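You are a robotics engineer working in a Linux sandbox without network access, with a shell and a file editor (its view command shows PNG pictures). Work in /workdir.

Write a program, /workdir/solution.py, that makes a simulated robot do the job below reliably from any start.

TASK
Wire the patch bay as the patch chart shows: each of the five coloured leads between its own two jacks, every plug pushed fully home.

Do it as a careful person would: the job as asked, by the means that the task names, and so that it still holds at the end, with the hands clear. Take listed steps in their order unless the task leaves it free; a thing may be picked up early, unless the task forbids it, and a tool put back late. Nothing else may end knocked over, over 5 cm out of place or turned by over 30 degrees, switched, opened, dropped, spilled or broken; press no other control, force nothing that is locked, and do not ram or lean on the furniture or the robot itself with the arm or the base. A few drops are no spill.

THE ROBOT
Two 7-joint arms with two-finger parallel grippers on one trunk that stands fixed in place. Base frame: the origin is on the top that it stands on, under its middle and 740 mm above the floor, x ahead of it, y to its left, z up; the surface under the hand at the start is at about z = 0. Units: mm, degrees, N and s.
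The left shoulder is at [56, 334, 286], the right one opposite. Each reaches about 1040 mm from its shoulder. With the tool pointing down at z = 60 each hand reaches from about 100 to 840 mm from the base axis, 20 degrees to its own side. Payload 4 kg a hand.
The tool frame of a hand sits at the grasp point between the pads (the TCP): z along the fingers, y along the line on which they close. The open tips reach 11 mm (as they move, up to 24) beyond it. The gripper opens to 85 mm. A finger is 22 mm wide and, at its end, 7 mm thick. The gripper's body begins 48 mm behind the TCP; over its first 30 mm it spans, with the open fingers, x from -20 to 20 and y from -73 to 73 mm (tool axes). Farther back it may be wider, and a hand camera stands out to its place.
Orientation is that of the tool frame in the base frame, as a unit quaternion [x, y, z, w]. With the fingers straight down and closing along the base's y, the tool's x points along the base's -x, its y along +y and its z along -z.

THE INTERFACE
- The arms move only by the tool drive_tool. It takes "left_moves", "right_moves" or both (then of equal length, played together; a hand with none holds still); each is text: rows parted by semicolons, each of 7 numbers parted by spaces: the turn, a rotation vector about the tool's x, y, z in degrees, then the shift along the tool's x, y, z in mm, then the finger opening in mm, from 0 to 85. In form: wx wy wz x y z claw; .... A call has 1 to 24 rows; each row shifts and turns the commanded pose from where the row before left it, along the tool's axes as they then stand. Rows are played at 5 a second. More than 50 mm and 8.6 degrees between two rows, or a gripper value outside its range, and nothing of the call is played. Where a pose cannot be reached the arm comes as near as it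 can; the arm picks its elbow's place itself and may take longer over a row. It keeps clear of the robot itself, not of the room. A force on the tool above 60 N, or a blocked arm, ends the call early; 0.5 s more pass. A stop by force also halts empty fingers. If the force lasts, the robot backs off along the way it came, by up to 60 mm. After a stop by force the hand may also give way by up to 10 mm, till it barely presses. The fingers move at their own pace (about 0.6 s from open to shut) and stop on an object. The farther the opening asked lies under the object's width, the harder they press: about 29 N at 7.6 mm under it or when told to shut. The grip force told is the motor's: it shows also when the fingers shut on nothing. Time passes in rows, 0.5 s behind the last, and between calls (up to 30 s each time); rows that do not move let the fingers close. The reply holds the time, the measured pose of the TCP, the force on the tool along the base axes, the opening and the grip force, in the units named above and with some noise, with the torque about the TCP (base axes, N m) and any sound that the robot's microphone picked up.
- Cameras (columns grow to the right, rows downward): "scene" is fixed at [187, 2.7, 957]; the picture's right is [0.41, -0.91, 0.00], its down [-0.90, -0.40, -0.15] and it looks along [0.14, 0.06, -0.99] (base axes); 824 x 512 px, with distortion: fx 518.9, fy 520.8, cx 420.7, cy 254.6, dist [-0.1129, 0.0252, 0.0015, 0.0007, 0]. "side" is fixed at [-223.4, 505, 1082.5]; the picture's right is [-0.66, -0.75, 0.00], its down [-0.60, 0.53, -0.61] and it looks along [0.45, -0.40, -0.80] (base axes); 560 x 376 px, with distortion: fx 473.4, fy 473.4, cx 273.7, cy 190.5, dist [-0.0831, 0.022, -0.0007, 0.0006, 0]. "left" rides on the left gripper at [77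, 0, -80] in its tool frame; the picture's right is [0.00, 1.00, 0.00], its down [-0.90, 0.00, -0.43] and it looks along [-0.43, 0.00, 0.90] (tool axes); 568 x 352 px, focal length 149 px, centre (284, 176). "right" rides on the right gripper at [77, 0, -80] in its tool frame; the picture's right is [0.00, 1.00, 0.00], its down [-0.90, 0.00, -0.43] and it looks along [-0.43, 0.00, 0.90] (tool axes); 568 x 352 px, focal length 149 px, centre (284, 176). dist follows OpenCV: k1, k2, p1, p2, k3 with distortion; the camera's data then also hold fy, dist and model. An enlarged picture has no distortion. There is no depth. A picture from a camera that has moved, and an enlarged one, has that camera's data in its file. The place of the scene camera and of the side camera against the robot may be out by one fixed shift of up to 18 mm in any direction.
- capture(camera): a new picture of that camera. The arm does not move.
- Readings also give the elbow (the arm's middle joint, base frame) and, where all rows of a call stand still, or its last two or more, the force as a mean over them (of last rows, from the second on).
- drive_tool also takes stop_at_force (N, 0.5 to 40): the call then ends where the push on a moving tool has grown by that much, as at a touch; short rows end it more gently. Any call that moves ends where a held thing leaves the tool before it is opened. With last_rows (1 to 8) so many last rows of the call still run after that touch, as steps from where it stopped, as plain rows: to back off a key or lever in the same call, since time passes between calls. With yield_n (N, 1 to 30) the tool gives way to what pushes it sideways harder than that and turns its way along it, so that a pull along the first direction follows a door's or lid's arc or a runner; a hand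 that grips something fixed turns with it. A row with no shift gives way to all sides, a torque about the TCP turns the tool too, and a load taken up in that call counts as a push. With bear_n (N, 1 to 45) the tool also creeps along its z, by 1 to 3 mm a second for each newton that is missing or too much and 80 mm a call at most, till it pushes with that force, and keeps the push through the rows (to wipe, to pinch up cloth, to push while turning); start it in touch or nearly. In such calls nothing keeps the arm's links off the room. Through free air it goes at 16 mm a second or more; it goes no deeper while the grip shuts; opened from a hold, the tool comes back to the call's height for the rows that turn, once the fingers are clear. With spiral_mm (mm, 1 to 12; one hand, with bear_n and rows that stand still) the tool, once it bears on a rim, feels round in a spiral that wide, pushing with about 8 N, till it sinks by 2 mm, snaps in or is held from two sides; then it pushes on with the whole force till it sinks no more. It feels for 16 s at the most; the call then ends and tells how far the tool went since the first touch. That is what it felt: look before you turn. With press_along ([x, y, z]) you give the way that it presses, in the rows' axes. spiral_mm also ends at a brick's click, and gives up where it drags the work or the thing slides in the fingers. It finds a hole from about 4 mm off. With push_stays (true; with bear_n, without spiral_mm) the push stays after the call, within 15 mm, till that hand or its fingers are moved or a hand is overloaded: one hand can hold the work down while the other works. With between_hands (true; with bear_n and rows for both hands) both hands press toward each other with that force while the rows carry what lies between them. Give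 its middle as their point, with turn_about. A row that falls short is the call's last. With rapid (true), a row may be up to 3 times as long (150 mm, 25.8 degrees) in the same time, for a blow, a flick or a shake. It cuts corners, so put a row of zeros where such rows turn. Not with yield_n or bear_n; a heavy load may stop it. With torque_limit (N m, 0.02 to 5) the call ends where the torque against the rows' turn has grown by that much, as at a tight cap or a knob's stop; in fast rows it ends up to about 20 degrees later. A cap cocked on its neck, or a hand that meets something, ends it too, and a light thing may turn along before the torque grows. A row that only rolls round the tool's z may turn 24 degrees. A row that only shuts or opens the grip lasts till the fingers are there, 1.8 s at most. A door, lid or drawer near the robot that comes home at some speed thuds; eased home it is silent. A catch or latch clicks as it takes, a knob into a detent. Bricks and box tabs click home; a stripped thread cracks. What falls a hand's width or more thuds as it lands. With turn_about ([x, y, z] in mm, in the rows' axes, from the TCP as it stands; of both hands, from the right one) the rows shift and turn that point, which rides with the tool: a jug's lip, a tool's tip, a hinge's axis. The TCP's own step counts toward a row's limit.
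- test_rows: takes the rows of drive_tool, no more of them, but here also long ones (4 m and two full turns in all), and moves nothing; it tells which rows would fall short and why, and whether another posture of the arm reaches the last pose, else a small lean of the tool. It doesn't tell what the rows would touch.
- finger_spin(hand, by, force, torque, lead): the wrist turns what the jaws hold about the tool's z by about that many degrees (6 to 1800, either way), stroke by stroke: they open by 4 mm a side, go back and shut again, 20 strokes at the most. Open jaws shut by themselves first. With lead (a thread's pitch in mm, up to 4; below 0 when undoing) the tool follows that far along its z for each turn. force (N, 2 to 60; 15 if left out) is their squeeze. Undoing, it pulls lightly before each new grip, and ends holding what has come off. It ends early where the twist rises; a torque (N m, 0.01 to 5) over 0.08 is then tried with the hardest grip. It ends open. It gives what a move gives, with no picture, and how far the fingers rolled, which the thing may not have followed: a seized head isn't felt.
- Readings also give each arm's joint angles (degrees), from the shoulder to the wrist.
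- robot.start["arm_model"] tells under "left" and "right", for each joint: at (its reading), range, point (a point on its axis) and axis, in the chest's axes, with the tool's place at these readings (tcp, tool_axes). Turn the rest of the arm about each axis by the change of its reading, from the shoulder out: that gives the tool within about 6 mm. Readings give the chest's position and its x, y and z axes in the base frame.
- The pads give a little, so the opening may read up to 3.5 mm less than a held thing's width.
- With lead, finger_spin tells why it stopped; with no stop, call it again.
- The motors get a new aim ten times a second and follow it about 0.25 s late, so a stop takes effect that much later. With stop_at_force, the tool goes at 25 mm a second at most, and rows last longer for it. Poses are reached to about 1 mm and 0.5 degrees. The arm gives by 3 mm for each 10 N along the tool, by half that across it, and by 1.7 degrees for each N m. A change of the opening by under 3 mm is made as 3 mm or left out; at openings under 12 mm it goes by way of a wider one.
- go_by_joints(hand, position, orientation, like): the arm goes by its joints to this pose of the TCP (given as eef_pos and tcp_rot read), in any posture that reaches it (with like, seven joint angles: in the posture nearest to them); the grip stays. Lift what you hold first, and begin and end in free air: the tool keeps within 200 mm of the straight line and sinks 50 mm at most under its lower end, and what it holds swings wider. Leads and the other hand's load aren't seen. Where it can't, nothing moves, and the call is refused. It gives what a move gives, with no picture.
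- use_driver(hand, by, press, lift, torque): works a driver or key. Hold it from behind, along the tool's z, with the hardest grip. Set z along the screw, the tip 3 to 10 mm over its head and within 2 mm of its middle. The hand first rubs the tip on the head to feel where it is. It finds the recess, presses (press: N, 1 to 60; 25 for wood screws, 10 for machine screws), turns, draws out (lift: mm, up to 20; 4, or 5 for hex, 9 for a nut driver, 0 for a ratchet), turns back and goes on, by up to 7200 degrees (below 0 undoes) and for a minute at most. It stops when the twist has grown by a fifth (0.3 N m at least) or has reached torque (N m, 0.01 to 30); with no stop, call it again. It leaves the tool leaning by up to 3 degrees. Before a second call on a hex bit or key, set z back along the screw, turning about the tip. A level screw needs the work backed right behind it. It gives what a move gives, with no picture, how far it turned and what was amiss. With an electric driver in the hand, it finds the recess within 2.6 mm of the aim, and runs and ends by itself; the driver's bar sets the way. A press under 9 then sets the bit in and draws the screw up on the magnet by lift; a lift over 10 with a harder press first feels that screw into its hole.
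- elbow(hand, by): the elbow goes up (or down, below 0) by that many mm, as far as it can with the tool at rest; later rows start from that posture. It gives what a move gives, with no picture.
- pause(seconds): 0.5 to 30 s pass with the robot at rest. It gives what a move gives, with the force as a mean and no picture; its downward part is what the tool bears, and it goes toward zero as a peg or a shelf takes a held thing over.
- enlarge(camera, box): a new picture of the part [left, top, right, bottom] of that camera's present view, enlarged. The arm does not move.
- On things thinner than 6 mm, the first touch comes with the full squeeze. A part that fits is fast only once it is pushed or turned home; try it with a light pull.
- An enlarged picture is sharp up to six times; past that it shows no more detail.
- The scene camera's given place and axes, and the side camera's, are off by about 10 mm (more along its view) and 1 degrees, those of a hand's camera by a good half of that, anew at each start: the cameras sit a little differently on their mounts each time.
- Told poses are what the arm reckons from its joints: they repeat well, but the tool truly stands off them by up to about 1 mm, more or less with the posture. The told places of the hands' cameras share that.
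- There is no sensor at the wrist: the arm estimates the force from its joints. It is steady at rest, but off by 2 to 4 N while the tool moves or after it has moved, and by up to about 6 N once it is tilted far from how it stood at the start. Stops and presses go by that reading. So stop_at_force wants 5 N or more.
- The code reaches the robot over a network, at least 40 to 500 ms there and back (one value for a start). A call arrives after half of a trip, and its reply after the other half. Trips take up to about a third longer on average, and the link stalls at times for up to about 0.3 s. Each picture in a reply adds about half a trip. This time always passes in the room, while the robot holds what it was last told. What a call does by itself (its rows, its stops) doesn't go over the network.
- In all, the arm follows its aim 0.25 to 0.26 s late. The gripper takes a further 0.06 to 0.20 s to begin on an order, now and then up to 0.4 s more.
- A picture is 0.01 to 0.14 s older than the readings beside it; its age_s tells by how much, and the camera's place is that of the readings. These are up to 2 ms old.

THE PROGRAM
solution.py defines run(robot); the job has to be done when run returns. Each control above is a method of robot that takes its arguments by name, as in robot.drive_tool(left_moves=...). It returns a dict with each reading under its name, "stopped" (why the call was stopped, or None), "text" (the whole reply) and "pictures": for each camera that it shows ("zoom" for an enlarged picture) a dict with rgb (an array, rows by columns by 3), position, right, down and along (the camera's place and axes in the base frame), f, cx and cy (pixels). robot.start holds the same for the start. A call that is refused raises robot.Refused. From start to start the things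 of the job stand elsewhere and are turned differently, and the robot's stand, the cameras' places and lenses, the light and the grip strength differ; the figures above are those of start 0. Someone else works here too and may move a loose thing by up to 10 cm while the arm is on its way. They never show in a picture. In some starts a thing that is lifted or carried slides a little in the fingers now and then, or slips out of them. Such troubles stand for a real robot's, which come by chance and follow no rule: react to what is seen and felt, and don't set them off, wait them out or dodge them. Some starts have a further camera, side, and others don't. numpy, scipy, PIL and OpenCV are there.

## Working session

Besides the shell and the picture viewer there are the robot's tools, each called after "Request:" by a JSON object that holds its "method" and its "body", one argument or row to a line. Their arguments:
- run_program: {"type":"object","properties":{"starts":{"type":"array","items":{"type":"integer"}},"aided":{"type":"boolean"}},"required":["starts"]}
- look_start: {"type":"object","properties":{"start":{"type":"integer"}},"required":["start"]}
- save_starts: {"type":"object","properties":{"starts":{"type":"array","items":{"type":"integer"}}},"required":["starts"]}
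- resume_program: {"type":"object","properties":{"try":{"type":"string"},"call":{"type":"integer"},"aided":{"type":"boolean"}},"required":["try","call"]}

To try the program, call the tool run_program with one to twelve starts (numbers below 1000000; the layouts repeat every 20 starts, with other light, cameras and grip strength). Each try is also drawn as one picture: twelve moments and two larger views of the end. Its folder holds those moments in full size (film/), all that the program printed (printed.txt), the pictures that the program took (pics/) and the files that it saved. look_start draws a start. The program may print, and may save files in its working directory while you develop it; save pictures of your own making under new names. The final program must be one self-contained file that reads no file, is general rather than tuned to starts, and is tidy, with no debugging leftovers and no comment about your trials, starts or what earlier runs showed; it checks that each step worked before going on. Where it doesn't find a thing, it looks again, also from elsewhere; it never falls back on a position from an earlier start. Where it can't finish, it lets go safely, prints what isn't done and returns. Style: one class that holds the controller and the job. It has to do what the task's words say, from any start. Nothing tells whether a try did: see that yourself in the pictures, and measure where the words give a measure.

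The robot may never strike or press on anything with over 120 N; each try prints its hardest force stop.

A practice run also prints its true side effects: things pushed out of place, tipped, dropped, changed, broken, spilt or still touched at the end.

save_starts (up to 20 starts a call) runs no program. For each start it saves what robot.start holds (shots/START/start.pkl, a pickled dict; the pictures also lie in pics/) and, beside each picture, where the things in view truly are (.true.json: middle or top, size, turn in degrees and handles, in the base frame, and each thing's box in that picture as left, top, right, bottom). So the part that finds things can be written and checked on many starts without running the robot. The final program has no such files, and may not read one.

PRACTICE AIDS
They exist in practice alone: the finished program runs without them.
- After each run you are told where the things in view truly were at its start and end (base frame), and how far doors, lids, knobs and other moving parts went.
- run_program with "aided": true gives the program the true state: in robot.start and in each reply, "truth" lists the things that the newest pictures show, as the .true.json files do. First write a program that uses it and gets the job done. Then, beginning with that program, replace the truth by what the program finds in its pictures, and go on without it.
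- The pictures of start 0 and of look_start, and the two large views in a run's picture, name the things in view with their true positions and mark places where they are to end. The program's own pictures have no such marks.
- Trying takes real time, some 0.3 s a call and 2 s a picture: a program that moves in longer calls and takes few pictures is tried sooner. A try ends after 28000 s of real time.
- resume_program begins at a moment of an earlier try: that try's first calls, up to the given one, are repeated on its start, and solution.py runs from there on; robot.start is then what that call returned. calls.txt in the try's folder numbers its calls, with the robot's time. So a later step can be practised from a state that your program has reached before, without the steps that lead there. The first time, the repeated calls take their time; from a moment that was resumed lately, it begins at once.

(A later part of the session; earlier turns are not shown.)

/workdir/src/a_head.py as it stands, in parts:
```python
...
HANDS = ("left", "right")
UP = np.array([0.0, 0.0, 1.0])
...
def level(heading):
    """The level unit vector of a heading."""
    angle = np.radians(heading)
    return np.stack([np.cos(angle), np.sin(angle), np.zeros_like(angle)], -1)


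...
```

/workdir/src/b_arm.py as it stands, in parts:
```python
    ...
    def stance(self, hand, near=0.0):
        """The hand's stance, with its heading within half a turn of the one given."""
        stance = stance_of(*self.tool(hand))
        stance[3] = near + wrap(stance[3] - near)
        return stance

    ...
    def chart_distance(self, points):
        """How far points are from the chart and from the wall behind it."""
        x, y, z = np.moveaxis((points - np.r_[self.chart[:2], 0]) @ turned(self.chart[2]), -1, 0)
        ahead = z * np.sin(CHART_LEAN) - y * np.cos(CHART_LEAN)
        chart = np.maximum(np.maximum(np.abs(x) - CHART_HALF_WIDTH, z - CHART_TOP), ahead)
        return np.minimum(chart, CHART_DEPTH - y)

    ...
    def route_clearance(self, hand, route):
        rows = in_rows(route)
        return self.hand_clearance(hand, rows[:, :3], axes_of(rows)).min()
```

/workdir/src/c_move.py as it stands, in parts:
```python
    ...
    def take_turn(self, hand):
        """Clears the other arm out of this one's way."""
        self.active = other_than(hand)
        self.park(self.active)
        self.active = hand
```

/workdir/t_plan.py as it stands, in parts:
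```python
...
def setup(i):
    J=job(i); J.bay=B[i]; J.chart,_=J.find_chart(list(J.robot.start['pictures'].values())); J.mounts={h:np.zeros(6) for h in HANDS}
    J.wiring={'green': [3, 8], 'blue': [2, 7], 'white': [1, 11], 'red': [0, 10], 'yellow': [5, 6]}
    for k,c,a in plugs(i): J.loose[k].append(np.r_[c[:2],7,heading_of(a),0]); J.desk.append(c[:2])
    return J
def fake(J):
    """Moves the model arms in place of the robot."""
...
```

```bash
cd /workdir; cat src/e_plugs.py; cat t_plan.py; cat dev.py
```

```text
    # ------------------------------------------------------------ the plugs

    @staticmethod
    def tint_map(picture, colour):
        """For each pixel, how much it has a lead's colour and how dark it is."""
        red, blue, light = log_hue(cv2.GaussianBlur(picture["rgb"], (0, 0), 0.7), picture["cast"])
        usual = np.percentile(light, 60)
        hue = np.array(HUES[colour])
        if colour == "white":
            tint = ramp(np.hypot(red - hue[0], blue - hue[1]), 0.24, 0.1) * ramp(light, usual - 0.45, usual - 0.1)
        else:
            along = (red * hue[0] + blue * hue[1]) / np.hypot(*hue)
            tint = ramp(along / np.hypot(*hue), 0.4, 0.68) * ramp(along / (np.hypot(red, blue) + 1e-6), 0.8, 0.92)
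        return np.dstack([tint, ramp(light, usual - 0.25, usual - 0.8)]).astype(np.float32)

    @staticmethod
    def plug_score(picture, tints, plugs):
        """How well each of a batch of plug poses fits a picture: about 1 for a true one, 0 for none."""
        middle, axis = plugs[:, :3], pin_way(plugs)
        sight = unit(middle - picture["position"])
        across = unit(np.cross(axis, sight) + 1e-9)
        away, lengthwise = np.cross(across, axis), np.cross(sight, across)
        facing = np.sign(np.sum(axis * sight, 1))[:, None]
        frame = np.stack([axis, across, -facing * away, lengthwise], 1)

        def side(sign, margins):
            return [(t, sign * (BARREL_RADIUS + m), 0, 0) for t in (-15, -9, -3, 3, 9, 15) for m in margins]

        def ends(margins):
            return [(t * BARREL_HALF, s * 5.0, t * 4.9, t * m) for t in (-1, 1) for s in (-1, 1) for m in margins]

        def mean_at(spots):
            return sample(picture, tints, middle[:, None] + np.array(spots, float) @ frame).mean(1)

        inner, outer = (-0.6, -2.0, -5.0), (0.6, 2.0, 4.5)
        inside, beyond = mean_at(side(-1, inner) + side(1, inner) + 2 * ends(inner)), mean_at(ends(outer))
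        beside = np.sort([mean_at(side(sign, outer))[:, 0] for sign in (-1, 1)], 0)     # its twin may lie on one side
        boot, pin = (mean_at([(t * end, 0, 0, 0) for t in (21, 23, 25)]) for end in (-1, 1))
        return inside[:, 0] - 0.5 * beyond[:, 0] - [0.4, 0.1] @ beside + 0.2 * (boot[:, 1] - pin[:, 1])

    @staticmethod
    def edge_map(picture, blur):
        """For each pixel, the products of the colour gradients, taken against the light round it: xx, xy and yy."""
        light = np.square(picture["rgb"].astype(np.float32) + 8)
        image, gain = cv2.GaussianBlur(light, (0, 0), blur), cv2.GaussianBlur(light, (0, 0), blur + 3) ** -0.75
        gx, gy = (cv2.Scharr(image, -1, *order) * gain * (blur / 128) for order in ((1, 0), (0, 1)))
        return np.dstack([(gx * gx).sum(2), (gx * gy).sum(2), (gy * gy).sum(2)])

    @staticmethod
    def edge_score(picture, edges, plugs):
        """How strong the edges are along the outline of each of a batch of plug poses."""
        middle, axis = plugs[:, None, :3], pin_way(plugs)[:, None]
        t, aside, off, weights, slope = OUTLINE.T
        centres = middle + t[:, None] * axis
        sight = unit(centres - picture["position"])
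        across = unit(np.cross(axis, sight) + 1e-9)
        away = np.cross(across, axis)
        side = np.where(OUTLINE_KIND == 1, -np.sign(t * np.sum(axis * sight, -1)), -1.0)
        points = centres + aside[:, None] * across + (side * off)[..., None] * away
        tangents = np.where(OUTLINE_KIND[:, None] == 0, axis + slope[:, None] * across, unit(
            off[:, None] * across - (side * aside)[..., None] * away))
        x, y = np.moveaxis(unit(project(picture, points + tangents) - project(picture, points) + 1e-9), -1, 0)
        xx, xy, yy = np.moveaxis(sample(picture, edges, points, cv2.INTER_CUBIC), -1, 0)
        normal = np.sqrt(np.maximum(y * y * xx - 2 * x * y * xy + x * x * yy, 0))
        along = np.sqrt(np.maximum(x * x * xx + 2 * x * y * xy + y * y * yy, 0))
        return np.log1p(np.maximum(normal - 0.7 * along, 0) / 0.25) @ weights / weights.sum()

    def floor_under(self, points):
        return BAY_TOP * np.all(np.abs(self.in_bay(points)[..., :2]) < BAY_HALF, -1)

    def barrel_rays(self, picture, tints):
        """Rays from the camera to the blobs of a colour that are as thick as a barrel."""
        barrel = picture["f"] * 2 * BARREL_RADIUS / picture["position"][2]
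        blobs = cv2.GaussianBlur(tints[..., 0], (0, 0), barrel / 2.2) - cv2.GaussianBlur(tints[..., 0], (0, 0), 2 * barrel)
        size = int(1.5 * barrel) | 1
        rows, cols = np.nonzero((blobs == cv2.dilate(blobs, np.ones((size, size)))) & (blobs > 0.27))
        best = np.argsort(-blobs[rows, cols])[:12]
        rays = ray_of(picture, np.column_stack([cols[best], rows[best]]))
        return rays[rays[:, 2] < -0.2]

    def plug_scorer(self, pictures, colour):
        """A function that scores plug poses in these pictures: by colour, or by blurred or sharp edges too."""
        tints = [self.tint_map(picture, colour) for picture in pictures]
        for picture in pictures:
            if "edges" not in picture:
                picture["edges"] = [self.edge_map(picture, blur) for blur in (2.2, 1.0)]

        def score(plugs, sharpness=None):
            fits = [self.plug_score(picture, tint, plugs) for picture, tint in zip(pictures, tints)]
            fit = (np.mean(fits, 0) + np.min(fits, 0)) / 2
            if sharpness is None:
                return fit
            edges = [self.edge_score(picture, picture["edges"][sharpness], plugs) for picture in pictures]
            return np.mean(edges, 0) + (1.0, 0.4)[sharpness] * fit

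        return score, tints

    def find_plugs(self, pictures, colour):
        """The plugs of a colour that a pair of pictures shows, each with its score, the plainest first."""
        fit_of, tints = self.plug_scorer(pictures, colour)

        def score(plugs, sharpness=None):
            ends = plug_points(plugs, (-BARREL_HALF, BARREL_HALF, PIN_TIP - 3))
            sunk = np.maximum([4.0, 4.0, 0.0] + self.floor_under(ends) * [1, 1, 0] - ends[..., 2], 0).max(1)
            return fit_of(plugs, sharpness) - 0.02 * sunk

        def polish(start):
            rough, _ = self.search(lambda plugs: score(plugs, 0), start, [1.5, 1.5, 2.5, 4, 9], rounds=6, count=100)
            return self.search(lambda plugs: score(plugs, 1), rough, [0.5, 0.5, 1, 1, 3], rounds=9, count=100)

        def rough_fit(origin, ray):
            """The best fit on or right beside a ray that is none of the plugs known so far."""
            trials = np.column_stack([origin + np.outer((heights - origin[2]) / ray[2], ray), headings, rises])
            flat = trials[(heights == heights[0]) & (rises == 0)]
            trials = np.vstack([trials, *(flat + [x, y, 0, 0, 0] for x, y, _ in grid((12, 12), 4).reshape(-1, 3))])
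            for plug in known:
                trials = trials[np.linalg.norm(np.cross(trials[:, :3] - origin, unit(plug[:3] - origin)), axis=1) > 11]
            scores = score(trials) - 0.001 * np.abs(trials[:, 4]) if len(trials) else np.zeros(1)
            best = (None, 0.0)
            for _ in range(4):
                if scores.max() > 0.35 and best[1] < 0.8:
                    start = trials[np.argmax(scores)]
                    best = max(best, self.search(score, start, [3, 3, 3, 8, 10], rounds=6, count=80), key=lambda pair: pair[1])
                    scores[np.abs(wrap(trials[:, 3] - start[3])) < 45] = 0.0
            return best

        def is_new(plug):
            return self.room_distance(plug[:3]) > -2 and all(
                to_segment(plug_points(plug, (-8, 0, 8)), *plug_points(other, (-45, BARREL_HALF))).min() > 10 for other in known)

        heights, headings, rises = (x.ravel() for x in np.meshgrid(
            np.r_[7.0, 14:130:8], np.arange(0, 360, 20.0), [0, -30, 30, -60, -85]))
        known = [self.seated_plug(jack) for jack in self.seated]
        found = []
        for picture, tint in zip(pictures, tints):
            for ray in self.barrel_rays(picture, tint):
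                for _ in range(2):
                    plug, fit = rough_fit(picture["position"], ray)
                    if fit < 0.6 or not is_new(plug):
                        break
                    tilts = (0, -25, -50, -75) if plug[2] > 18 else (0,)
                    plug, edges = max((polish(np.r_[plug[:3], plug[3] + turn, tilt]) for turn in (0, 180) for tilt in tilts),
                                      key=lambda pair: pair[1])
                    if is_new(plug):
                        known.append(plug)
                        found.append((plug, fit_of(plug[None])[0], edges))
        return sorted(found, key=lambda each: -each[1])

    def find_hanging(self, pictures, colour, near, reach):
        """The plug that a pair of pictures shows hanging pin down within reach of a place; or None."""
        fit_of, _ = self.plug_scorer(pictures, colour)

        def posed(trials):
            """Plug poses for places and tilts toward x and y."""
            return np.column_stack([trials[:, :3], heading_of(trials[:, 3:]), np.hypot(*trials[:, 3:].T) - 90])

        def score(sharpness):
            return lambda trials: fit_of(posed(trials), sharpness) - ramp(np.hypot(*trials[:, 3:].T), 25, 60)

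        def polish(start):
            rough, _ = self.search(score(0), start, [3, 3, 4, 6, 6], rounds=7, count=120)
            return self.search(score(1), rough, [0.7, 0.7, 0.7, 2, 2], rounds=9, count=100)

        spots = (near + grid((reach, reach), 5).reshape(-1, 1, 3) + np.outer(np.arange(-48, 65, 8), UP)).reshape(-1, 3)
        trials = np.pad(spots, ((0, 0), (0, 2)))
        fits, found = fit_of(posed(trials)), []
        for _ in range(5):
            start = trials[np.argmax(fits)]
            found.append(polish(start))
            fits[np.linalg.norm(trials - start, axis=1) < 16] = -np.inf
        best, edges = max(found, key=lambda pair: pair[1])
        self.last_hang = (posed(best[None])[0], fit_of(posed(best[None]))[0], edges, sorted(e for _, e in found))
        return posed(best[None])[0] if edges > 1.1 else None

    def seated_plug(self, jack):
        return np.r_[self.on_bay(JACKS[jack]) + UP * (BARREL_HALF + self.proud.get(jack, 0.0)), 0.0, -90.0]

    def open_jacks(self, colour):
        return [jack for jack in self.wiring[colour] if jack not in self.seated]

    def loose_plugs(self, pictures, colour):
        """The plugs of a colour that show plainly in a pair of pictures and are not seated."""
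        plugs = [plug for plug, fit, edges in self.find_plugs(pictures, colour) if fit > 0.68 and fit + edges > 2.03]
        return [self.settled(plug, pictures) for plug in plugs[:len(self.open_jacks(colour))]]

    def settled(self, plug, pictures):
        """A plug that seems near the surface under it, moved along the line of sight to rest on that surface."""
        ends = plug_points(plug, (-BARREL_HALF, BARREL_HALF, PIN_TIP - 2))
        thickness = np.array([BARREL_RADIUS, BARREL_RADIUS, 0]) * np.cos(np.radians(plug[4])) + [0, 0, 2.5]
        gap = np.min(ends[:, 2] - thickness - self.floor_under(ends))
        sight = plug[:3] - np.mean([picture["position"] for picture in pictures], 0)
        if abs(gap) > np.linalg.norm(sight) / 70:
            return plug
        return np.r_[plug[:3] - gap * sight / min(sight[2], -0.5 * np.linalg.norm(sight)), plug[3:]]

    def take_pair(self, hand, route, target, radius):
        """Pictures of a target from each of two stances, or None if the hand doesn't get there."""
        pictures = []
        for stance in route:
            if not self.move(hand, [stance]):
                return None
            pictures.append(self.photograph(hand, target, radius))
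        return pictures

    def note_plugs(self, pictures, colours):
        """Brings what is known of the loose plugs of these colours up to date from a pair of pictures."""
        def in_view(plug):
            pixels = np.array([project(picture, plug[:3]) / picture["rgb"].shape[1::-1] for picture in pictures])
            return np.all((pixels > 0.08) & (pixels < 0.92))

        for colour in colours:
            seen = self.loose_plugs(pictures, colour)
            unseen = [old for old in self.loose[colour]
                      if not in_view(old) and all(np.linalg.norm(old[:3] - new[:3]) > 15 for new in seen)]
            self.loose[colour] = (seen + unseen)[:len(self.open_jacks(colour))]
            self.desk += [plug[:2] for plug in seen if plug[2] < 10]

    def survey(self, spot, variety=0.0):
        """Looks down on a spot of the desk and notes the bay and the loose plugs; False if no hand can."""
        target = np.r_[spot[:2], 0.0]
        for hand in (self.active, other_than(self.active)):
            options = [dict(view, cost=view["cost"] + variety * self.random.random())
                       for view in self.views_of(hand, target, 360.0, sweep=90.0)]
            if hand != self.active:
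                if not self.choose(options):
                    break
                self.take_turn(hand)
            plan = self.choose(options)
            pictures = plan and self.begin(plan) and self.take_pair(hand, plan["route"], target, 190.0)
            if pictures:
                if not self.track_bay(pictures[1], least=0.33):
                    self.look_for_bay(hand)
                self.note_plugs(pictures, [colour for colour in self.wiring if self.open_jacks(colour)])
                return True
        return False

    def search_desk(self, colours, count, enough, variety=0.0):
        """Surveys so many spots at most, until enough of the loose plugs of each of these colours are known."""
        spots = self.on_bay(np.array([[x, y, -BAY_TOP] for x, y in (
            (225, -40), (-225, -40), (40, 130), (0, -150), (0, 0), (-190, 110), (230, 110), (-180, -170), (180, -170),
            (380, -30), (-380, -30), (0, -280))], float))
        for spot in spots[:count]:
            if all(len(self.loose[colour]) >= enough for colour in colours):
                return
            self.survey(spot, variety=variety)

    def rise_of(self, views, jack):
        """How far a jack's plug stands proud in these views of the bay, and how plainly it shows at all."""
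        rises = np.arange(-3.0, PIN_LENGTH - 1)
        fits = [self.plug_score(picture, self.tint_map(picture, self.seated[jack]),
                                np.array([[*places[jack] + (BARREL_HALF + rise) * UP, 0.0, -90.0] for rise in rises]))
                for picture, places in views]
        fit = np.cbrt(np.mean(np.maximum(fits, 0) ** 3, 0))
        return rises[np.argmax(fit + 0.04 * (rises == 0))], fit.max()

    def measure_hold(self, hand, hold):
        """How the plug sits in the fingers now, if it was last known to sit in this hold; None if it doesn't show."""
        place, axes = self.tool(hand)
        picture = self.photograph(hand, place + np.array([held_point(hold, t) for t in (-26, 46)]) @ axes.T, 16.0)
        edges = [self.edge_map(picture, blur) for blur in (2.2, 1.0)]
        contact = held_point(hold, -AHEAD)

        def score(holds, sharpness):
            ways = hold_way(holds)
            way = ways @ axes.T
            plugs = np.column_stack([place + holds[:, :3] @ axes.T, heading_of(way), np.degrees(np.arcsin(way[:, 2]))])
            moved = held_point(holds, -AHEAD) - contact
            along = np.sum(moved * ways, 1)
            changes = np.column_stack([np.linalg.norm((moved - along[:, None] * ways)[:, ::2], axis=1) / 0.8, along / 2.5,
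                                       moved[:, 1] / 1.0, (holds[:, 3:] - hold[3:]) / 2.0])
            return self.edge_score(picture, edges[sharpness], plugs) - 0.025 * np.log1p(changes ** 2 / 3).sum(1)

        def moved_by(turn, slide):
            start = hold + [0, 0, 0, turn, 0]
            start[:3] = contact + (AHEAD + slide) * hold_way(start)
            return start

        def polish(start):
            return self.search(lambda holds: score(holds, 1), start, [0.7, 0.3, 0.7, 2, 0.7], rounds=10, count=120)

        starts = [moved_by(turn, slide) for turn in (-26, -13, 0, 13, 26, 40) for slide in (-6, -2, 2, 7, 12)]
        rough = [self.search(lambda holds: score(holds, 0), start, [1.5, 0.6, 1.5, 4, 1.5], rounds=4, count=64) for start in starts]
        rough.sort(key=lambda pair: -pair[1])
        found, fit = max((polish(start) for start, _ in rough[:6]), key=lambda pair: pair[1])
        sight = unit(found[:3] - CAMERA_AT)
        found, fit = max([(found, fit)] + [polish(found + np.r_[deeper * sight, turn, 0])
                                           for deeper, turn in ((-6, 0), (-3, 0), (3, 0), (6, 0), (-2, -5), (2, 5))],
                         key=lambda pair: pair[1])
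        self.last_hold = (found, 0, fit)
        return found if fit > 1.08 or np.linalg.norm((found - hold) / [3, 3, 3, 6, 6]) < 1 else None

from dev import *
from t_col import plugs
B=pickle.load(open('bays.pkl','rb'))
def setup(i):
    J=job(i); J.bay=B[i]; J.chart,_=J.find_chart(list(J.robot.start['pictures'].values())); J.mounts={h:np.zeros(6) for h in HANDS}
    J.wiring={'green': [3, 8], 'blue': [2, 7], 'white': [1, 11], 'red': [0, 10], 'yellow': [5, 6]}
    for k,c,a in plugs(i): J.loose[k].append(np.r_[c[:2],7,heading_of(a),0]); J.desk.append(c[:2])
    return J
def fake(J):
    """Moves the model arms in place of the robot."""
    J.readings=dict(J.readings,stopped=None); J.log=[]
    def put(hand,q):
        p,a,_,_=J.forward(hand,q[None]); J.readings[hand+'_joint angles']=np.degrees(q); J.readings[hand+'_eef_pos']=p[0]; J.readings[hand+'_tcp_rot']=Rotation.from_matrix(a[0]).as_quat()
    def move(hand,stances,step=45.0,turn=7.5,**g):
        q=J.posture(hand)[None]
        for s in in_rows([J.stance(hand,stances[0][3]),*stances]):
            for _ in range(4): q,e=J.step_toward(hand,q,s[None])
        put(hand,q[0])
        if e[0]>3: J.log.append('MISS%.0f'%e[0])
        return e[0]<3
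    def ask(control,**k):
        if control=='go_by_joints': put(k['hand'],np.radians(k['like']))
        return J.readings
    def fingers(hand,o): J.openings[hand]=o; J.readings[hand+'_opening']=max(o,14)
    J.move,J.ask,J.set_fingers=move,ask,fingers
    park=J.park
    def park2(h):
        park(h)
        if h not in J.parked: J.log.append('PARKFAIL')
    J.park=park2
if __name__=='__main__':
  for i in map(int,sys.argv[1:]):
    J=setup(i); fake(J); print('start',i,flush=True)
    for h in HANDS: J.take_turn(h)
    rel=lambda s:'%.0f'%wrap(s[3]-J.bay[2])
    for k in J.wiring:
        t0=time.time(); line=f'  {k:7s}'
        try:
            pl=J.best_pick(J.loose[k]); h=J.active; o=other_than(h); hold=pl['grasp']['hold']
            line+=f"{h[0]} c{pl['cost']:.1f} a{hold[3]:.0f} r{pl['grasp']['roll']:.0f} h{rel(pl['route'][3])}"
            J.begin(pl); J.move(h,pl['route'][:4]); J.set_fingers(h,0); J.loose[k]=[]; J.lift(h); line+=f" lift{J.tool(h)[0][2]:.0f}"
            def catch(o,k,sh,options):
                J.active=o; ca=J.choose(options)
                J.log.append(f"| show first {sh['first'][0]} j{sh['jacks'][sh['first']]} c{sh['cost']:.1f} {rel(sh['route'][0])}/{rel(sh['stance'])} z{sh['spot'][2]:.0f} s{sh['route'][0][5]:.0f}"+' sw'*(sh['swing'] is not None))
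                if not ca: J.log.append('NOCATCH'); return False
                J.log.append(f"| catch c{ca['cost']:.1f} {rel(ca['route'][4])}"); J.begin(ca); J.move(o,ca['route']); J.set_fingers(o,0); return True
            def plug_in(h,k,j,hold):
                r=J.stand_over(h,j,hold) if firm(hold) else None
                if not r: J.log.append('| NOIN'); return False
                J.log.append(f"| in{j} {rel(r[2])}"); J.move(h,r); J.seated[j]=k; return True
            J.catch,J.plug_in=catch,plug_in
            hold=J.seat_first(k,hold); (j,)=J.open_jacks(k); assert plug_in(J.active,k,j,hold); J.let_go(J.active); J.log.append('SETB%d'%len(J.setbacks)*bool(J.setbacks)); J.setbacks=[]
        except (TypeError,ValueError,AssertionError) as e:
            line+=' FAILED '+repr(e)[:60]; J.loose[k]=[]; J.seated.update({j:k for j in J.wiring[k]})
            for h in HANDS: J.let_go(h); J.take_turn(h)
        print(line,' '.join(J.log),'%.0fs'%(time.time()-t0),flush=True); J.log.clear()
import pickle,json,glob,time,sys,types,os
src=''.join(open(f).read() for f in sorted(glob.glob('/workdir/src/[a-y]_*.py')))
exec(compile(src,'solution','exec'))
from PIL import Image
def load(p):
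    d=json.load(open(p+'.json')); d={k:(np.array(v) if isinstance(v,list) else v) for k,v in d.items()}
    d['rgb']=np.array(Image.open(p+'.png').convert('RGB')); return d
def truth(i):
    th={}
    for f in sorted(glob.glob(f'/workdir/shots/{i}/pics/*.true.json')):
        for t in json.load(open(f))['things']: th[(t['name'],tuple(t['centre']))]=t
    return list(th.values())
def job(i):
    s=pickle.load(open(f'/workdir/shots/{i%20}/start.pkl','rb')); return PatchBayJob(types.SimpleNamespace(start=s))
np.set_printoptions(precision=2,suppress=True,linewidth=160)
def runlog(name):
    d=glob.glob(f'/workdir/runs/{name}*')[0] if not os.path.isdir(f'/workdir/runs/{name}') else f'/workdir/runs/{name}'
    L=pickle.load(open(d+'/log.pkl','rb')); fs=sorted(glob.glob(d+'/pics/*_zoom.png'),key=lambda f:int(os.path.basename(f).split('_')[0]))
    for p in L['pics']: p['file']=fs[p['zoom']-1] if p['zoom']<=len(fs) else None
    return L
def rgb(p):
    if p['rgb'] is None: p['rgb']=np.array(Image.open(p['file']).convert('RGB'))
    return p
def montage(ims,cols,w=480,labels=None,out='/workdir/v/a.png'):
    h=int(w*352/568); T=[]
    for k,im in enumerate(ims):
        c=cv2.resize(np.ascontiguousarray(im[...,::-1]),(w,h),interpolation=cv2.INTER_AREA if w<568 else cv2.INTER_CUBIC)
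        if labels: cv2.putText(c,str(labels[k]),(4,14),0,0.5,(0,255,255),1)
        T.append(c)
    while len(T)%cols: T.append(np.zeros_like(T[0]))
    cv2.imwrite(out,np.vstack([np.hstack(T[i:i+cols]) for i in range(0,len(T),cols)]))
def show(name,calls,cols=4,w=480):
    P=[p for p in runlog(name)['pics'] if p['call'] in calls and p['file']]
    montage([rgb(p)['rgb'] for p in P],cols,w,[p['call'] for p in P])
```

```bash
cd /workdir; cat v/p1.txt v/p2.txt | cut -c1-260
```

```text
start 0
  green  l c0.6 a45 r0 h0 lift480 | show first l j8 c1.3 150/20 z165 s-45 sw | catch c0.5 20 | in8 150 | in3 15  4s
  blue   r c0.9 a45 r0 h-92 lift480 | show first r j7 c2.2 -90/133 z165 s-45 sw | catch c1.8 153 | in7 -90 | in2 150  3s
  white  l c4.3 a66 r6 h-108 lift480 | show first l j1 c1.7 165/20 z245 s-45 sw | catch c1.1 20 | in1 165 | in11 30  4s
  red    l c1.2 a45 r0 h-90 lift280 | show first l j0 c1.8 165/-34 z245 s-45 sw | catch c7.5 6 | in0 165 | in10 75 SETB2 6s
  yellow r c2.7 a55 r0 h-50 lift480 | show first r j5 c1.8 15/160 z245 s-45 sw | catch c1.3 160 | in5 15 | in6 165  4s
start 2
  green  l c2.6 a55 r0 h-25 lift480 PARKFAIL PARKFAIL PARKFAIL | show first l j8 c1.4 -135/36 z165 s-45 sw | catch c1.5 36 | in8 -135 | in3 45  4s
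  blue   r c1.2 a55 r0 h-96 lift480 | show first l j7 c3.3 36/-150 z251 s-45 sw | catch c1.3 -130 | in7 -135 | in2 75  3s
  white  l c6.7 a90 r0 h-84 lift480 PARKFAIL PARKFAIL PARKFAIL | show first l j11 c3.1 -135/64 z245 s-45 sw | catch c5.2 24 | NOIN | show first r j11 c0.9 45/-156 z245 s-45 sw | catch c2.6 -136 | in11 45 PARKFAIL | in1 -165 SETB1 6s
  red    l c0.2 a45 r0 h-107 lift480 PARKFAIL | show first l j10 c4.2 -150/64 z245 s-45 | catch c5.2 24 | in10 -150 | in0 75  3s
  yellow r c1.2 a45 r0 h-101 lift480 | show first r j5 c1.4 15/-128 z245 s-45 sw | catch c0.9 -128 | in5 15 PARKFAIL | in6 -135  5s
start 3
  green  l c0.2 a45 r0 h-18 lift480 | show first l j3 c1.3 135/13 z165 s-45 sw | catch c0.7 13 | in3 135 | in8 120  4s
  blue   r c1.0 a45 r0 h-107 lift480 | show first l j7 c3.3 13/135 z251 s-45 sw | catch c1.1 135 | in7 135 | in2 75  3s
  white  l c0.8 a45 r0 h-91 lift480 | show first l j1 c1.6 135/13 z245 s-45 sw | catch c0.8 13 | in1 135 | in11 30  6s
  red    l c0.7 a45 r0 h-91 lift280 | show first l j0 c5.1 135/-42 z245 s-45 sw | catch c13.2 -2 | in0 135 | in10 75 SETB1 5s
  yellow r c2.4 a66 r0 h-100 lift420 FAILED ValueError('too many values to unpack (expected 1)')  9s
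start 5
  green  l c1.7 a55 r0 h-1 lift480 PARKFAIL PARKFAIL PARKFAIL | show first l j8 c1.2 -135/34 z165 s-45 sw | catch c1.4 34 | in8 -135 | in3 30  7s
  blue   r c1.0 a55 r0 h-100 lift480 | show first l j7 c4.6 34/-150 z183 s-45 sw | catch c1.5 -130 | in7 -135 | in2 60  4s
  white  l c5.1 a90 r0 h-68 lift480 PARKFAIL PARKFAIL | show first l j1 c3.6 -165/7 z165 s-10 | catch c1.4 27 | NOIN | show first r j11 c0.4 30/-158 z165 s-45 | catch c2.0 -138 | in11 30 PARKFAIL | in1 -165  7s
  red    l c2.2 a66 r0 h-90 lift480 FAILED ValueError('too many values to unpack (expected 1)') PARKFAIL PARKFAIL PARKFAIL 2s
  yellow r c0.7 a45 r0 h-97 lift480 | show first r j5 c1.5 45/-130 z165 s-45 sw | catch c0.4 -130 | in5 45 PARKFAIL | in6 -135  4s
start 6
  green  r c2.0 a66 r0 h10 lift480 | show first r j3 c1.7 45/-119 z245 s-45 sw | catch c7.0 -119 | in3 45 | in8 -90  3s
  blue   l c0.8 a55 r0 h-88 lift480 | show first l j7 c3.2 165/-9 z245 s-45 sw | catch c4.0 11 | in7 150 | in2 75 SETB1 4s
  white  r c1.9 a55 r0 h-67 lift480 | show first r j11 c2.2 15/131 z165 s-10 sw | catch c1.7 151 | in11 15 | in1 150  3s
  red    l c0.7 a55 r0 h-103 lift420 | show first l j0 c1.8 165/18 z245 s-45 | catch c6.7 -2 | in0 165 | in10 0  4s
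  yellow r c2.3 a66 r0 h-74 lift480 | show first r j5 c1.6 15/158 z245 s-45 sw | catch c1.7 158 | in5 15 | in6 165  3s
start 7
  green  l c1.2 a45 r0 h3 lift25 FAILED ValueError('too many values to unpack (expected 1)') PARKFAIL PARKFAIL PARKFAIL PARKFAIL PARKFAIL 8s
  blue   r c0.5 a45 r0 h-60 lift480 | show first r j2 c2.2 75/-95 z165 s-45 sw | catch c2.1 -115 | in2 75 PARKFAIL | in7 -120  4s
  white  l c0.9 a55 r0 h-78 lift480 PARKFAIL PARKFAIL PARKFAIL PARKFAIL PARKFAIL | show first l j1 c1.7 -165/15 z165 s-10 | catch c1.8 35 | in1 -165 | in11 30 MISS4 SETB4 8s
  red    l c0.3 a45 r0 h-100 lift480 FAILED ValueError('too many values to unpack (expected 1)') PARKFAIL PARKFAIL PARKFAIL PARKFAIL PARKFAIL PARKFAIL PARKFAIL PARKFAIL PARKFAIL 9s
  yellow r c1.1 a45 r0 h-100 lift480 | show first r j5 c1.0 15/-122 z245 s-45 sw | catch c0.6 -122 | in5 15 PARKFAIL | in6 -120 SETB6 3s
start 8
  green  l c1.7 a55 r0 h4 lift420 PARKFAIL PARKFAIL PARKFAIL | show first l j8 c1.2 -135/42 z165 s-45 sw | catch c1.4 42 | in8 -135 | in3 45  5s
  blue   r c1.5 a55 r0 h-96 lift480 FAILED AssertionError() | show first l j2 c7.3 42/-180 z251 s-45 sw | catch c3.3 -140 | in2 -165 | NOIN PARKFAIL 3s
  white  l c2.6 a55 r0 h-77 lift420 PARKFAIL PARKFAIL | show first l j1 c0.9 -165/14 z165 s-45 | catch c1.7 34 | in1 -165 | in11 30 MISS5  4s
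  red    l c0.5 a55 r0 h-97 lift480 FAILED ValueError('too many values to unpack (expected 1)') PARKFAIL PARKFAIL PARKFAIL PARKFAIL 2s
  yellow r c3.0 a66 r0 h-63 lift480 | show first r j5 c1.2 0/-123 z245 s-45 sw | catch c0.3 -123 | in5 0 PARKFAIL | in6 -120  3s
start 9
  green  l c0.6 a55 r0 h18 lift480 | show first l j3 c1.3 150/20 z165 s-45 sw | catch c0.6 20 | in3 150 | in8 120  5s
  blue   r c1.6 a55 r0 h-74 lift480 | show first l j2 c3.6 48/150 z251 s-45 sw | catch c0.4 150 | in2 150 | in7 105  3s
  white  r c1.5 a55 r0 h-120 lift480 | show first r j11 c1.5 30/133 z165 s-45 sw | catch c1.1 133 | in11 30 | in1 135  3s
  red    l c0.8 a45 r0 h-106 lift480 | show first l j0 c4.4 150/-34 z245 s-45 sw | catch c12.3 6 | in0 150 | in10 75  3s
  yellow r c0.9 a55 r0 h-84 lift480 FAILED ValueError('too many values to unpack (expected 1)') | show first r j6 c2.6 -90/133 z165 s-45 NOCATCH | show first r j6 c5.5 -90/133 z205 s-45 NOCATCH | show first r j6 c7.8 -90/133 z165 s-45 sw NOCATCH | show first r
start 10
  green   FAILED TypeError("'NoneType' object is not subscriptable")  0s
  blue   r c0.7 a45 r0 h-88 lift480 | show first r j7 c1.8 -90/128 z245 s-45 sw | catch c2.6 148 | in7 -90 | in2 150  4s
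  white  l c2.8 a66 r0 h-98 lift480 | show first l j1 c1.6 165/16 z245 s-45 sw | catch c0.7 16 | in1 165 | in11 15  3s
  red    l c1.2 a55 r0 h-92 lift360 | show first l j0 c1.5 165/-39 z245 s-45 sw | catch c7.2 1 | in0 165 | in10 0  4s
  yellow r c2.5 a66 r0 h-91 lift480 | show first r j5 c1.8 15/156 z165 s-45 sw | catch c2.2 156 | in5 15 | in6 165  3s
start 11
  green  l c2.8 a66 r0 h-11 lift420 PARKFAIL PARKFAIL PARKFAIL | show first l j8 c1.3 -135/39 z165 s-45 sw | catch c1.4 39 | in8 -135 | in3 45  6s
  blue   r c1.0 a55 r0 h-79 lift480 | show first l j7 c4.6 39/-150 z183 s-45 sw | catch c1.3 -130 | in7 -135 | in2 60  3s
  white  l c5.9 a90 r0 h-68 lift480 FAILED ValueError('too many values to unpack (expected 1)') PARKFAIL PARKFAIL PARKFAIL PARKFAIL PARKFAIL PARKFAIL PARKFAIL PARKFAIL PARKFAIL 8s
  red    l c3.1 a66 r0 h-69 lift480 FAILED ValueError('too many values to unpack (expected 1)') PARKFAIL PARKFAIL PARKFAIL PARKFAIL 2s
  yellow r c1.5 a55 r0 h-87 lift480 | show first r j5 c1.1 15/-99 z245 s-45 sw | catch c1.8 -99 | in5 15 PARKFAIL | in6 -105 SETB6 3s
start 12
  green  l c0.6 a45 r0 h-12 lift480 | show first l j3 c1.3 150/18 z165 s-45 sw | catch c0.6 18 | in3 150 | in8 120 MISS146  6s
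  blue   r c1.0 a45 r0 h-114 lift480 | show first l j7 c3.0 45/150 z251 s-45 sw | catch c0.7 150 | in7 150 | in2 75  3s
  white  r c1.4 a55 r0 h-98 lift420 | show first r j11 c1.5 30/130 z165 s-45 sw | catch c0.4 130 | in11 30 | in1 135  4s
  red    l c0.5 a45 r0 h-82 lift480 | show first l j0 c3.0 150/-38 z245 s-45 sw | catch c7.3 -58 | in0 150 | in10 -75  3s
  yellow r c2.3 a66 r0 h-86 lift480 FAILED ValueError('too many values to unpack (expected 1)')  2s
start 13
  green  l c2.2 a55 r0 h-10 lift480 PARKFAIL PARKFAIL PARKFAIL | show first l j8 c1.2 -150/34 z165 s-45 sw | catch c1.4 34 | in8 -150 | in3 30  4s
  blue   r c1.6 a55 r0 h-110 lift480 FAILED AssertionError() | show first l j2 c4.9 34/165 z183 s-45 sw | catch c2.9 -155 | in2 -165 | NOIN PARKFAIL 3s
  white  l c1.5 a55 r0 h-85 lift480 PARKFAIL PARKFAIL | show first l j1 c1.4 -165/6 z165 s-10 | catch c1.6 26 | in1 -165 | in11 30  4s
  red    l c0.5 a55 r0 h-99 lift480 FAILED ValueError('too many values to unpack (expected 1)') PARKFAIL PARKFAIL PARKFAIL PARKFAIL 2s
  yellow r c1.1 a55 r0 h-117 lift480 | show first r j5 c2.1 15/-132 z245 s-45 sw | catch c0.7 -132 | in5 15 PARKFAIL | in6 -135  4s
start 14
  green  l c0.2 a45 r0 h-15 lift480 | show first l j3 c1.2 150/14 z165 s-45 sw | catch c0.7 14 | in3 150 | in8 120  5s
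  blue   r c1.2 a45 r0 h-94 lift480 | show first l j7 c3.3 41/150 z251 s-45 sw | catch c0.9 150 | in7 135 | in2 75  4s
  white  l c0.7 a45 r0 h-86 lift420 | show first l j1 c1.3 135/14 z245 s-45 sw | catch c0.8 14 | in1 135 | in11 30  7s
  red    l c0.7 a45 r0 h-94 lift280 | show first l j0 c3.1 135/-41 z245 s-45 sw | catch c8.0 -41 | in0 135 | in10 -75  5s
  yellow r c1.0 a55 r0 h-94 lift480 FAILED ValueError('too many values to unpack (expected 1)')  2s
start 15
  green  l c1.3 a45 r0 h-8 lift420 | show first l j8 c1.1 -150/28 z165 s-45 sw | catch c1.1 28 | in8 -150 | in3 30  5s
  blue   r c1.5 a55 r0 h-116 lift480 | show first l j7 c2.9 28/-150 z251 s-45 sw | catch c1.7 -130 | in7 -135 | in2 75  3s
  white  l c1.5 a55 r0 h-118 lift480 | show first l j1 c0.6 -165/28 z165 s-45 | catch c0.8 28 | in1 -165 | in11 30  4s
  red    l c0.6 a45 r0 h-94 lift480 FAILED ValueError('too many values to unpack (expected 1)')  9s
  yellow r c1.0 a55 r0 h-94 lift480 | show first r j5 c1.5 60/-138 z165 s-45 sw | catch c0.3 -138 | in5 60 | in6 -135 SETB6 3s
start 16
  green  l c0.6 a55 r0 h-32 lift480 | show first l j3 c1.3 150/18 z165 s-45 sw | catch c0.6 18 | in3 150 | in8 120  5s
  blue   r c1.0 a45 r0 h-128 lift480 | show first l j7 c3.1 45/150 z251 s-45 sw | catch c0.7 150 | in7 150 | in2 75  3s
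  white  l c1.2 a55 r0 h-86 lift480 | show first l j1 c1.4 150/18 z245 s-45 sw | catch c0.6 18 | in1 150 | in11 30  5s
  red    l c1.3 a55 r0 h-86 lift360 | show first l j0 c3.0 150/-38 z245 s-45 sw | catch c9.0 -38 | in0 150 | in10 -120  5s
  yellow r c1.7 a55 r0 h-84 lift480 FAILED ValueError('too many values to unpack (expected 1)') | show first r j6 c2.3 -90/130 z165 s-45 sw NOCATCH | show first r j6 c3.8 -90/130 z205 s-45 NOCATCH | show first r j6 c7.3 -90/130 z165 s-45 sw NOCATCH | show firs
start 17
  green  l c1.7 a55 r0 h12 lift480 | show first l j3 c1.1 150/18 z165 s-45 sw | catch c0.6 18 | in3 150 | in8 105  4s
  blue   r c1.1 a45 r0 h-72 lift480 | show first r j7 c2.7 -75/130 z245 s-45 sw | catch c4.0 150 | in7 -90 | in2 150  3s
  white  l c2.0 a55 r0 h-102 lift480 | show first l j1 c1.2 165/18 z245 s-45 sw | catch c0.5 18 | in1 165 | in11 30  4s
  red    l c1.3 a55 r0 h-86 lift360 FAILED AssertionError() | show first l j0 c2.7 165/-38 z165 s-45 sw | catch c13.9 2 | in0 165 | NOIN 8s
  yellow r c3.1 a66 r0 h-58 lift480 | show first r j5 c1.8 15/158 z245 s-45 sw | catch c3.4 158 | in5 15 | in6 165 SETB3 3s
start 18
  green  l c0.2 a45 r0 h8 lift480 | show first l j8 c1.2 165/36 z165 s-45 sw | catch c0.5 36 | in8 165 | in3 30  5s
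  blue   r c1.1 a45 r0 h-102 lift480 | show first r j7 c2.5 -75/148 z165 s-45 sw NOCATCH | show first r j7 c3.8 -75/176 z165 s-45 sw NOCATCH | show first l j7 c5.3 8/-180 z251 s-45 sw | catch c0.6 -180 | in7 165 | in2 75 SETB2 7s
  white  r c0.5 a45 r0 h-94 lift480 | show first r j11 c1.7 45/148 z245 s-45 sw | catch c1.3 148 | in11 45 | in1 150  3s
  red    l c1.7 a55 r0 h-86 lift360 | show first l j0 c2.3 -180/8 z245 s-45 sw | catch c5.6 8 | in0 -180 | in10 75 SETB2 6s
  yellow r c0.5 a45 r0 h-80 lift480 | show first r j5 c2.0 45/148 z165 s-45 sw | catch c1.1 148 | in5 45 | in6 165  3s
start 19
  green  l c0.6 a55 r0 h2 lift480 | show first l j3 c1.2 150/20 z165 s-45 sw | catch c0.6 20 | in3 150 | in8 120 MISS136  4s
  blue   r c0.9 a45 r0 h-96 lift360 | show first r j2 c4.0 0/160 z245 s-45 | catch c2.1 -180 | in2 0 MISS196 | in7 150  3s
  white  l c1.8 a45 r0 h-90 lift480 | show first l j1 c1.4 150/20 z245 s-45 sw | catch c0.7 20 | in1 150 | in11 30  5s
  red    l c0.8 a45 r0 h-90 lift480 | show first l j0 c3.0 150/-34 z245 s-45 sw | catch c8.2 -54 | in0 150 | in10 -75 SETB1 7s
  yellow r c1.5 a45 r0 h-110 lift480 | show first r j5 c1.6 30/160 z245 s-45 sw | catch c3.1 160 | in5 30 | in6 165  3s
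```

```bash
cd /workdir; cat > t_d2.py <<'E'
from t_plan import *
i=int(sys.argv[1]); J=setup(i); fake(J)
print('bay',J.bay,'chart',J.chart)
for h in HANDS: print(h,J.stance(h),J.readings[h+'_joint angles'],np.degrees(J.models[h]['range']).round().tolist(), J.models[h]['points'].round().tolist())
for h in HANDS:
    J.take_turn(h); print(h,J.log,[ (k,J.stance(k)) for k in HANDS]); J.log.clear()
hand='left'; side=1
foot = J.models[hand]["points"][1] * [1, 1, 0]
for hand,side in (('left',1),('right',-1)):
  foot = J.models[hand]["points"][1] * [1, 1, 0]
  J.active=hand
  for bearing in side * np.arange(-15.0, 121.0, 15.0):
    print(hand,bearing,[round(J.route_clearance(hand,[np.r_[foot + 260 * level(bearing) + 400 * UP, t, 0, 0]])) for t in range(0,360,60)], J.chart_distance(foot + 260 * level(bearing) + 400 * UP).round())
E
OMP_NUM_THREADS=1 python t_d2.py 2; OMP_NUM_THREADS=1 python t_d2.py 0 | head -4
```

```text
bay [ 373.  272. -134.] chart [ 542.73   71.72 -138.56]
left [416.   436.4  267.9  179.89   0.     0.  ] [18.7, 12.9, 43.9, 102.7, -9.7, 68.3, -151.8] [[-175.0, 175.0], [-126.0, 126.0], [-175.0, 175.0], [2.0, 145.0], [-175.0, 175.0], [-117.0, 117.0], [-175.0, 175.0]] [[60.0, 330.0, 157.0], [62.0, 335.0, 286.0], [108.0, 326.0, 491.0], [156.0, 305.0, 695.0], [329.0, 391.0, 616.0], [416.0, 437.0, 577.0], [416.0, 437.0, 410.0]]
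right [ 375.4    24.    298.3  -180.      0.      0.11] [49.1, 23.3, 1.4, 78.5, -0.6, 78.3, 132.3] [[-175.0, 175.0], [-126.0, 126.0], [-175.0, 175.0], [2.0, 145.0], [-175.0, 175.0], [-117.0, 117.0], [-175.0, 175.0]] [[60.0, -330.0, 157.0], [64.0, -334.0, 286.0], [123.0, -275.0, 479.0], [173.0, -208.0, 672.0], [306.0, -52.0, 629.0], [376.0, 24.0, 608.0], [375.0, 24.0, 440.0]]
left ['PARKFAIL'] [('left', array([416.  , 436.4 , 267.9 , 179.89,   0.  ,   0.  ])), ('right', array([ 375.4 ,   24.  ,  298.3 , -180.  ,    0.  ,    0.11]))]
right [] [('left', array([129.06, 586.23, 400.  , 179.89,  -0.  ,  -0.  ])), ('right', array([ 375.4 ,   24.  ,  298.3 , -180.  ,    0.  ,    0.11]))]
left -15.0 [109, 124, 117, 109, 86, 76] 446.0
left 0.0 [172, 187, 181, 172, 148, 142] 486.0
left 15.0 [218, 209, 202, 198, 209, 202] 536.0
left 30.0 [214, 214, 202, 205, 205, 202] 594.0
left 45.0 [209, 218, 202, 209, 198, 202] 654.0
left 60.0 [204, 221, 204, 204, 195, 204] 714.0
left 75.0 [202, 218, 209, 202, 198, 209] 769.0
left 90.0 [202, 214, 214, 202, 205, 205] 814.0
left 105.0 [202, 209, 218, 202, 209, 198] 848.0
left 120.0 [204, 204, 221, 204, 204, 195] 868.0
right 15.0 [-7, 15, 23, 24, 8, -21] 90.0
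right -0.0 [-64, -41, -34, -32, -49, -77] 34.0
right -15.0 [-108, -86, -78, -77, -93, -122] -11.0
right -30.0 [-138, -115, -108, -107, -123, -152] -40.0
right -45.0 [-151, -128, -121, -120, -136, -165] -53.0
right -60.0 [-146, -124, -116, -115, -131, -160] -49.0
right -75.0 [-124, -102, -94, -93, -109, -138] -27.0
right -90.0 [-87, -64, -57, -55, -71, -100] 11.0
right -105.0 [-35, -13, -5, -4, -20, -49] 62.0
right -120.0 [26, 48, 56, 57, 41, 12] 123.0
bay [302.    43.25 -90.5 ] chart [527.71 -17.33 -89.5 ]
left [ 455.6   296.5   318.4  -179.89    0.     -0.11] [-42.8, 27.7, -73.3, 88.8, 26.6, 83.4, 148.1] [[-175.0, 175.0], [-126.0, 126.0], [-175.0, 175.0], [2.0, 145.0], [-175.0, 175.0], [-117.0, 117.0], [-175.0, 175.0]] [[60.0, 330.0, 158.0], [56.0, 334.0, 286.0], [124.0, 405.0, 472.0], [193.0, 466.0, 661.0], [366.0, 352.0, 640.0], [455.0, 297.0, 628.0], [455.0, 296.0, 461.0]]
right [ 443.5  -122.2   267.3  -180.      0.     -0.11] [4.1, 23.3, -35.1, 89.4, 13.8, 71.7, 138.7] [[-175.0, 175.0], [-126.0, 126.0], [-175.0, 175.0], [2.0, 145.0], [-175.0, 175.0], [-117.0, 117.0], [-175.0, 175.0]] [[60.0, -330.0, 158.0], [60.0, -335.0, 286.0], [144.0, -336.0, 479.0], [223.0, -325.0, 674.0], [368.0, -189.0, 610.0], [443.0, -123.0, 577.0], [443.0, -122.0, 410.0]]
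left [] [('left', array([ 455.6 ,  296.5 ,  318.4 , -179.89,    0.  ,   -0.11])), ('right', array([ 127.73, -586.52,  400.  ,   60.  ,   -0.  ,   -0.  ]))]
```

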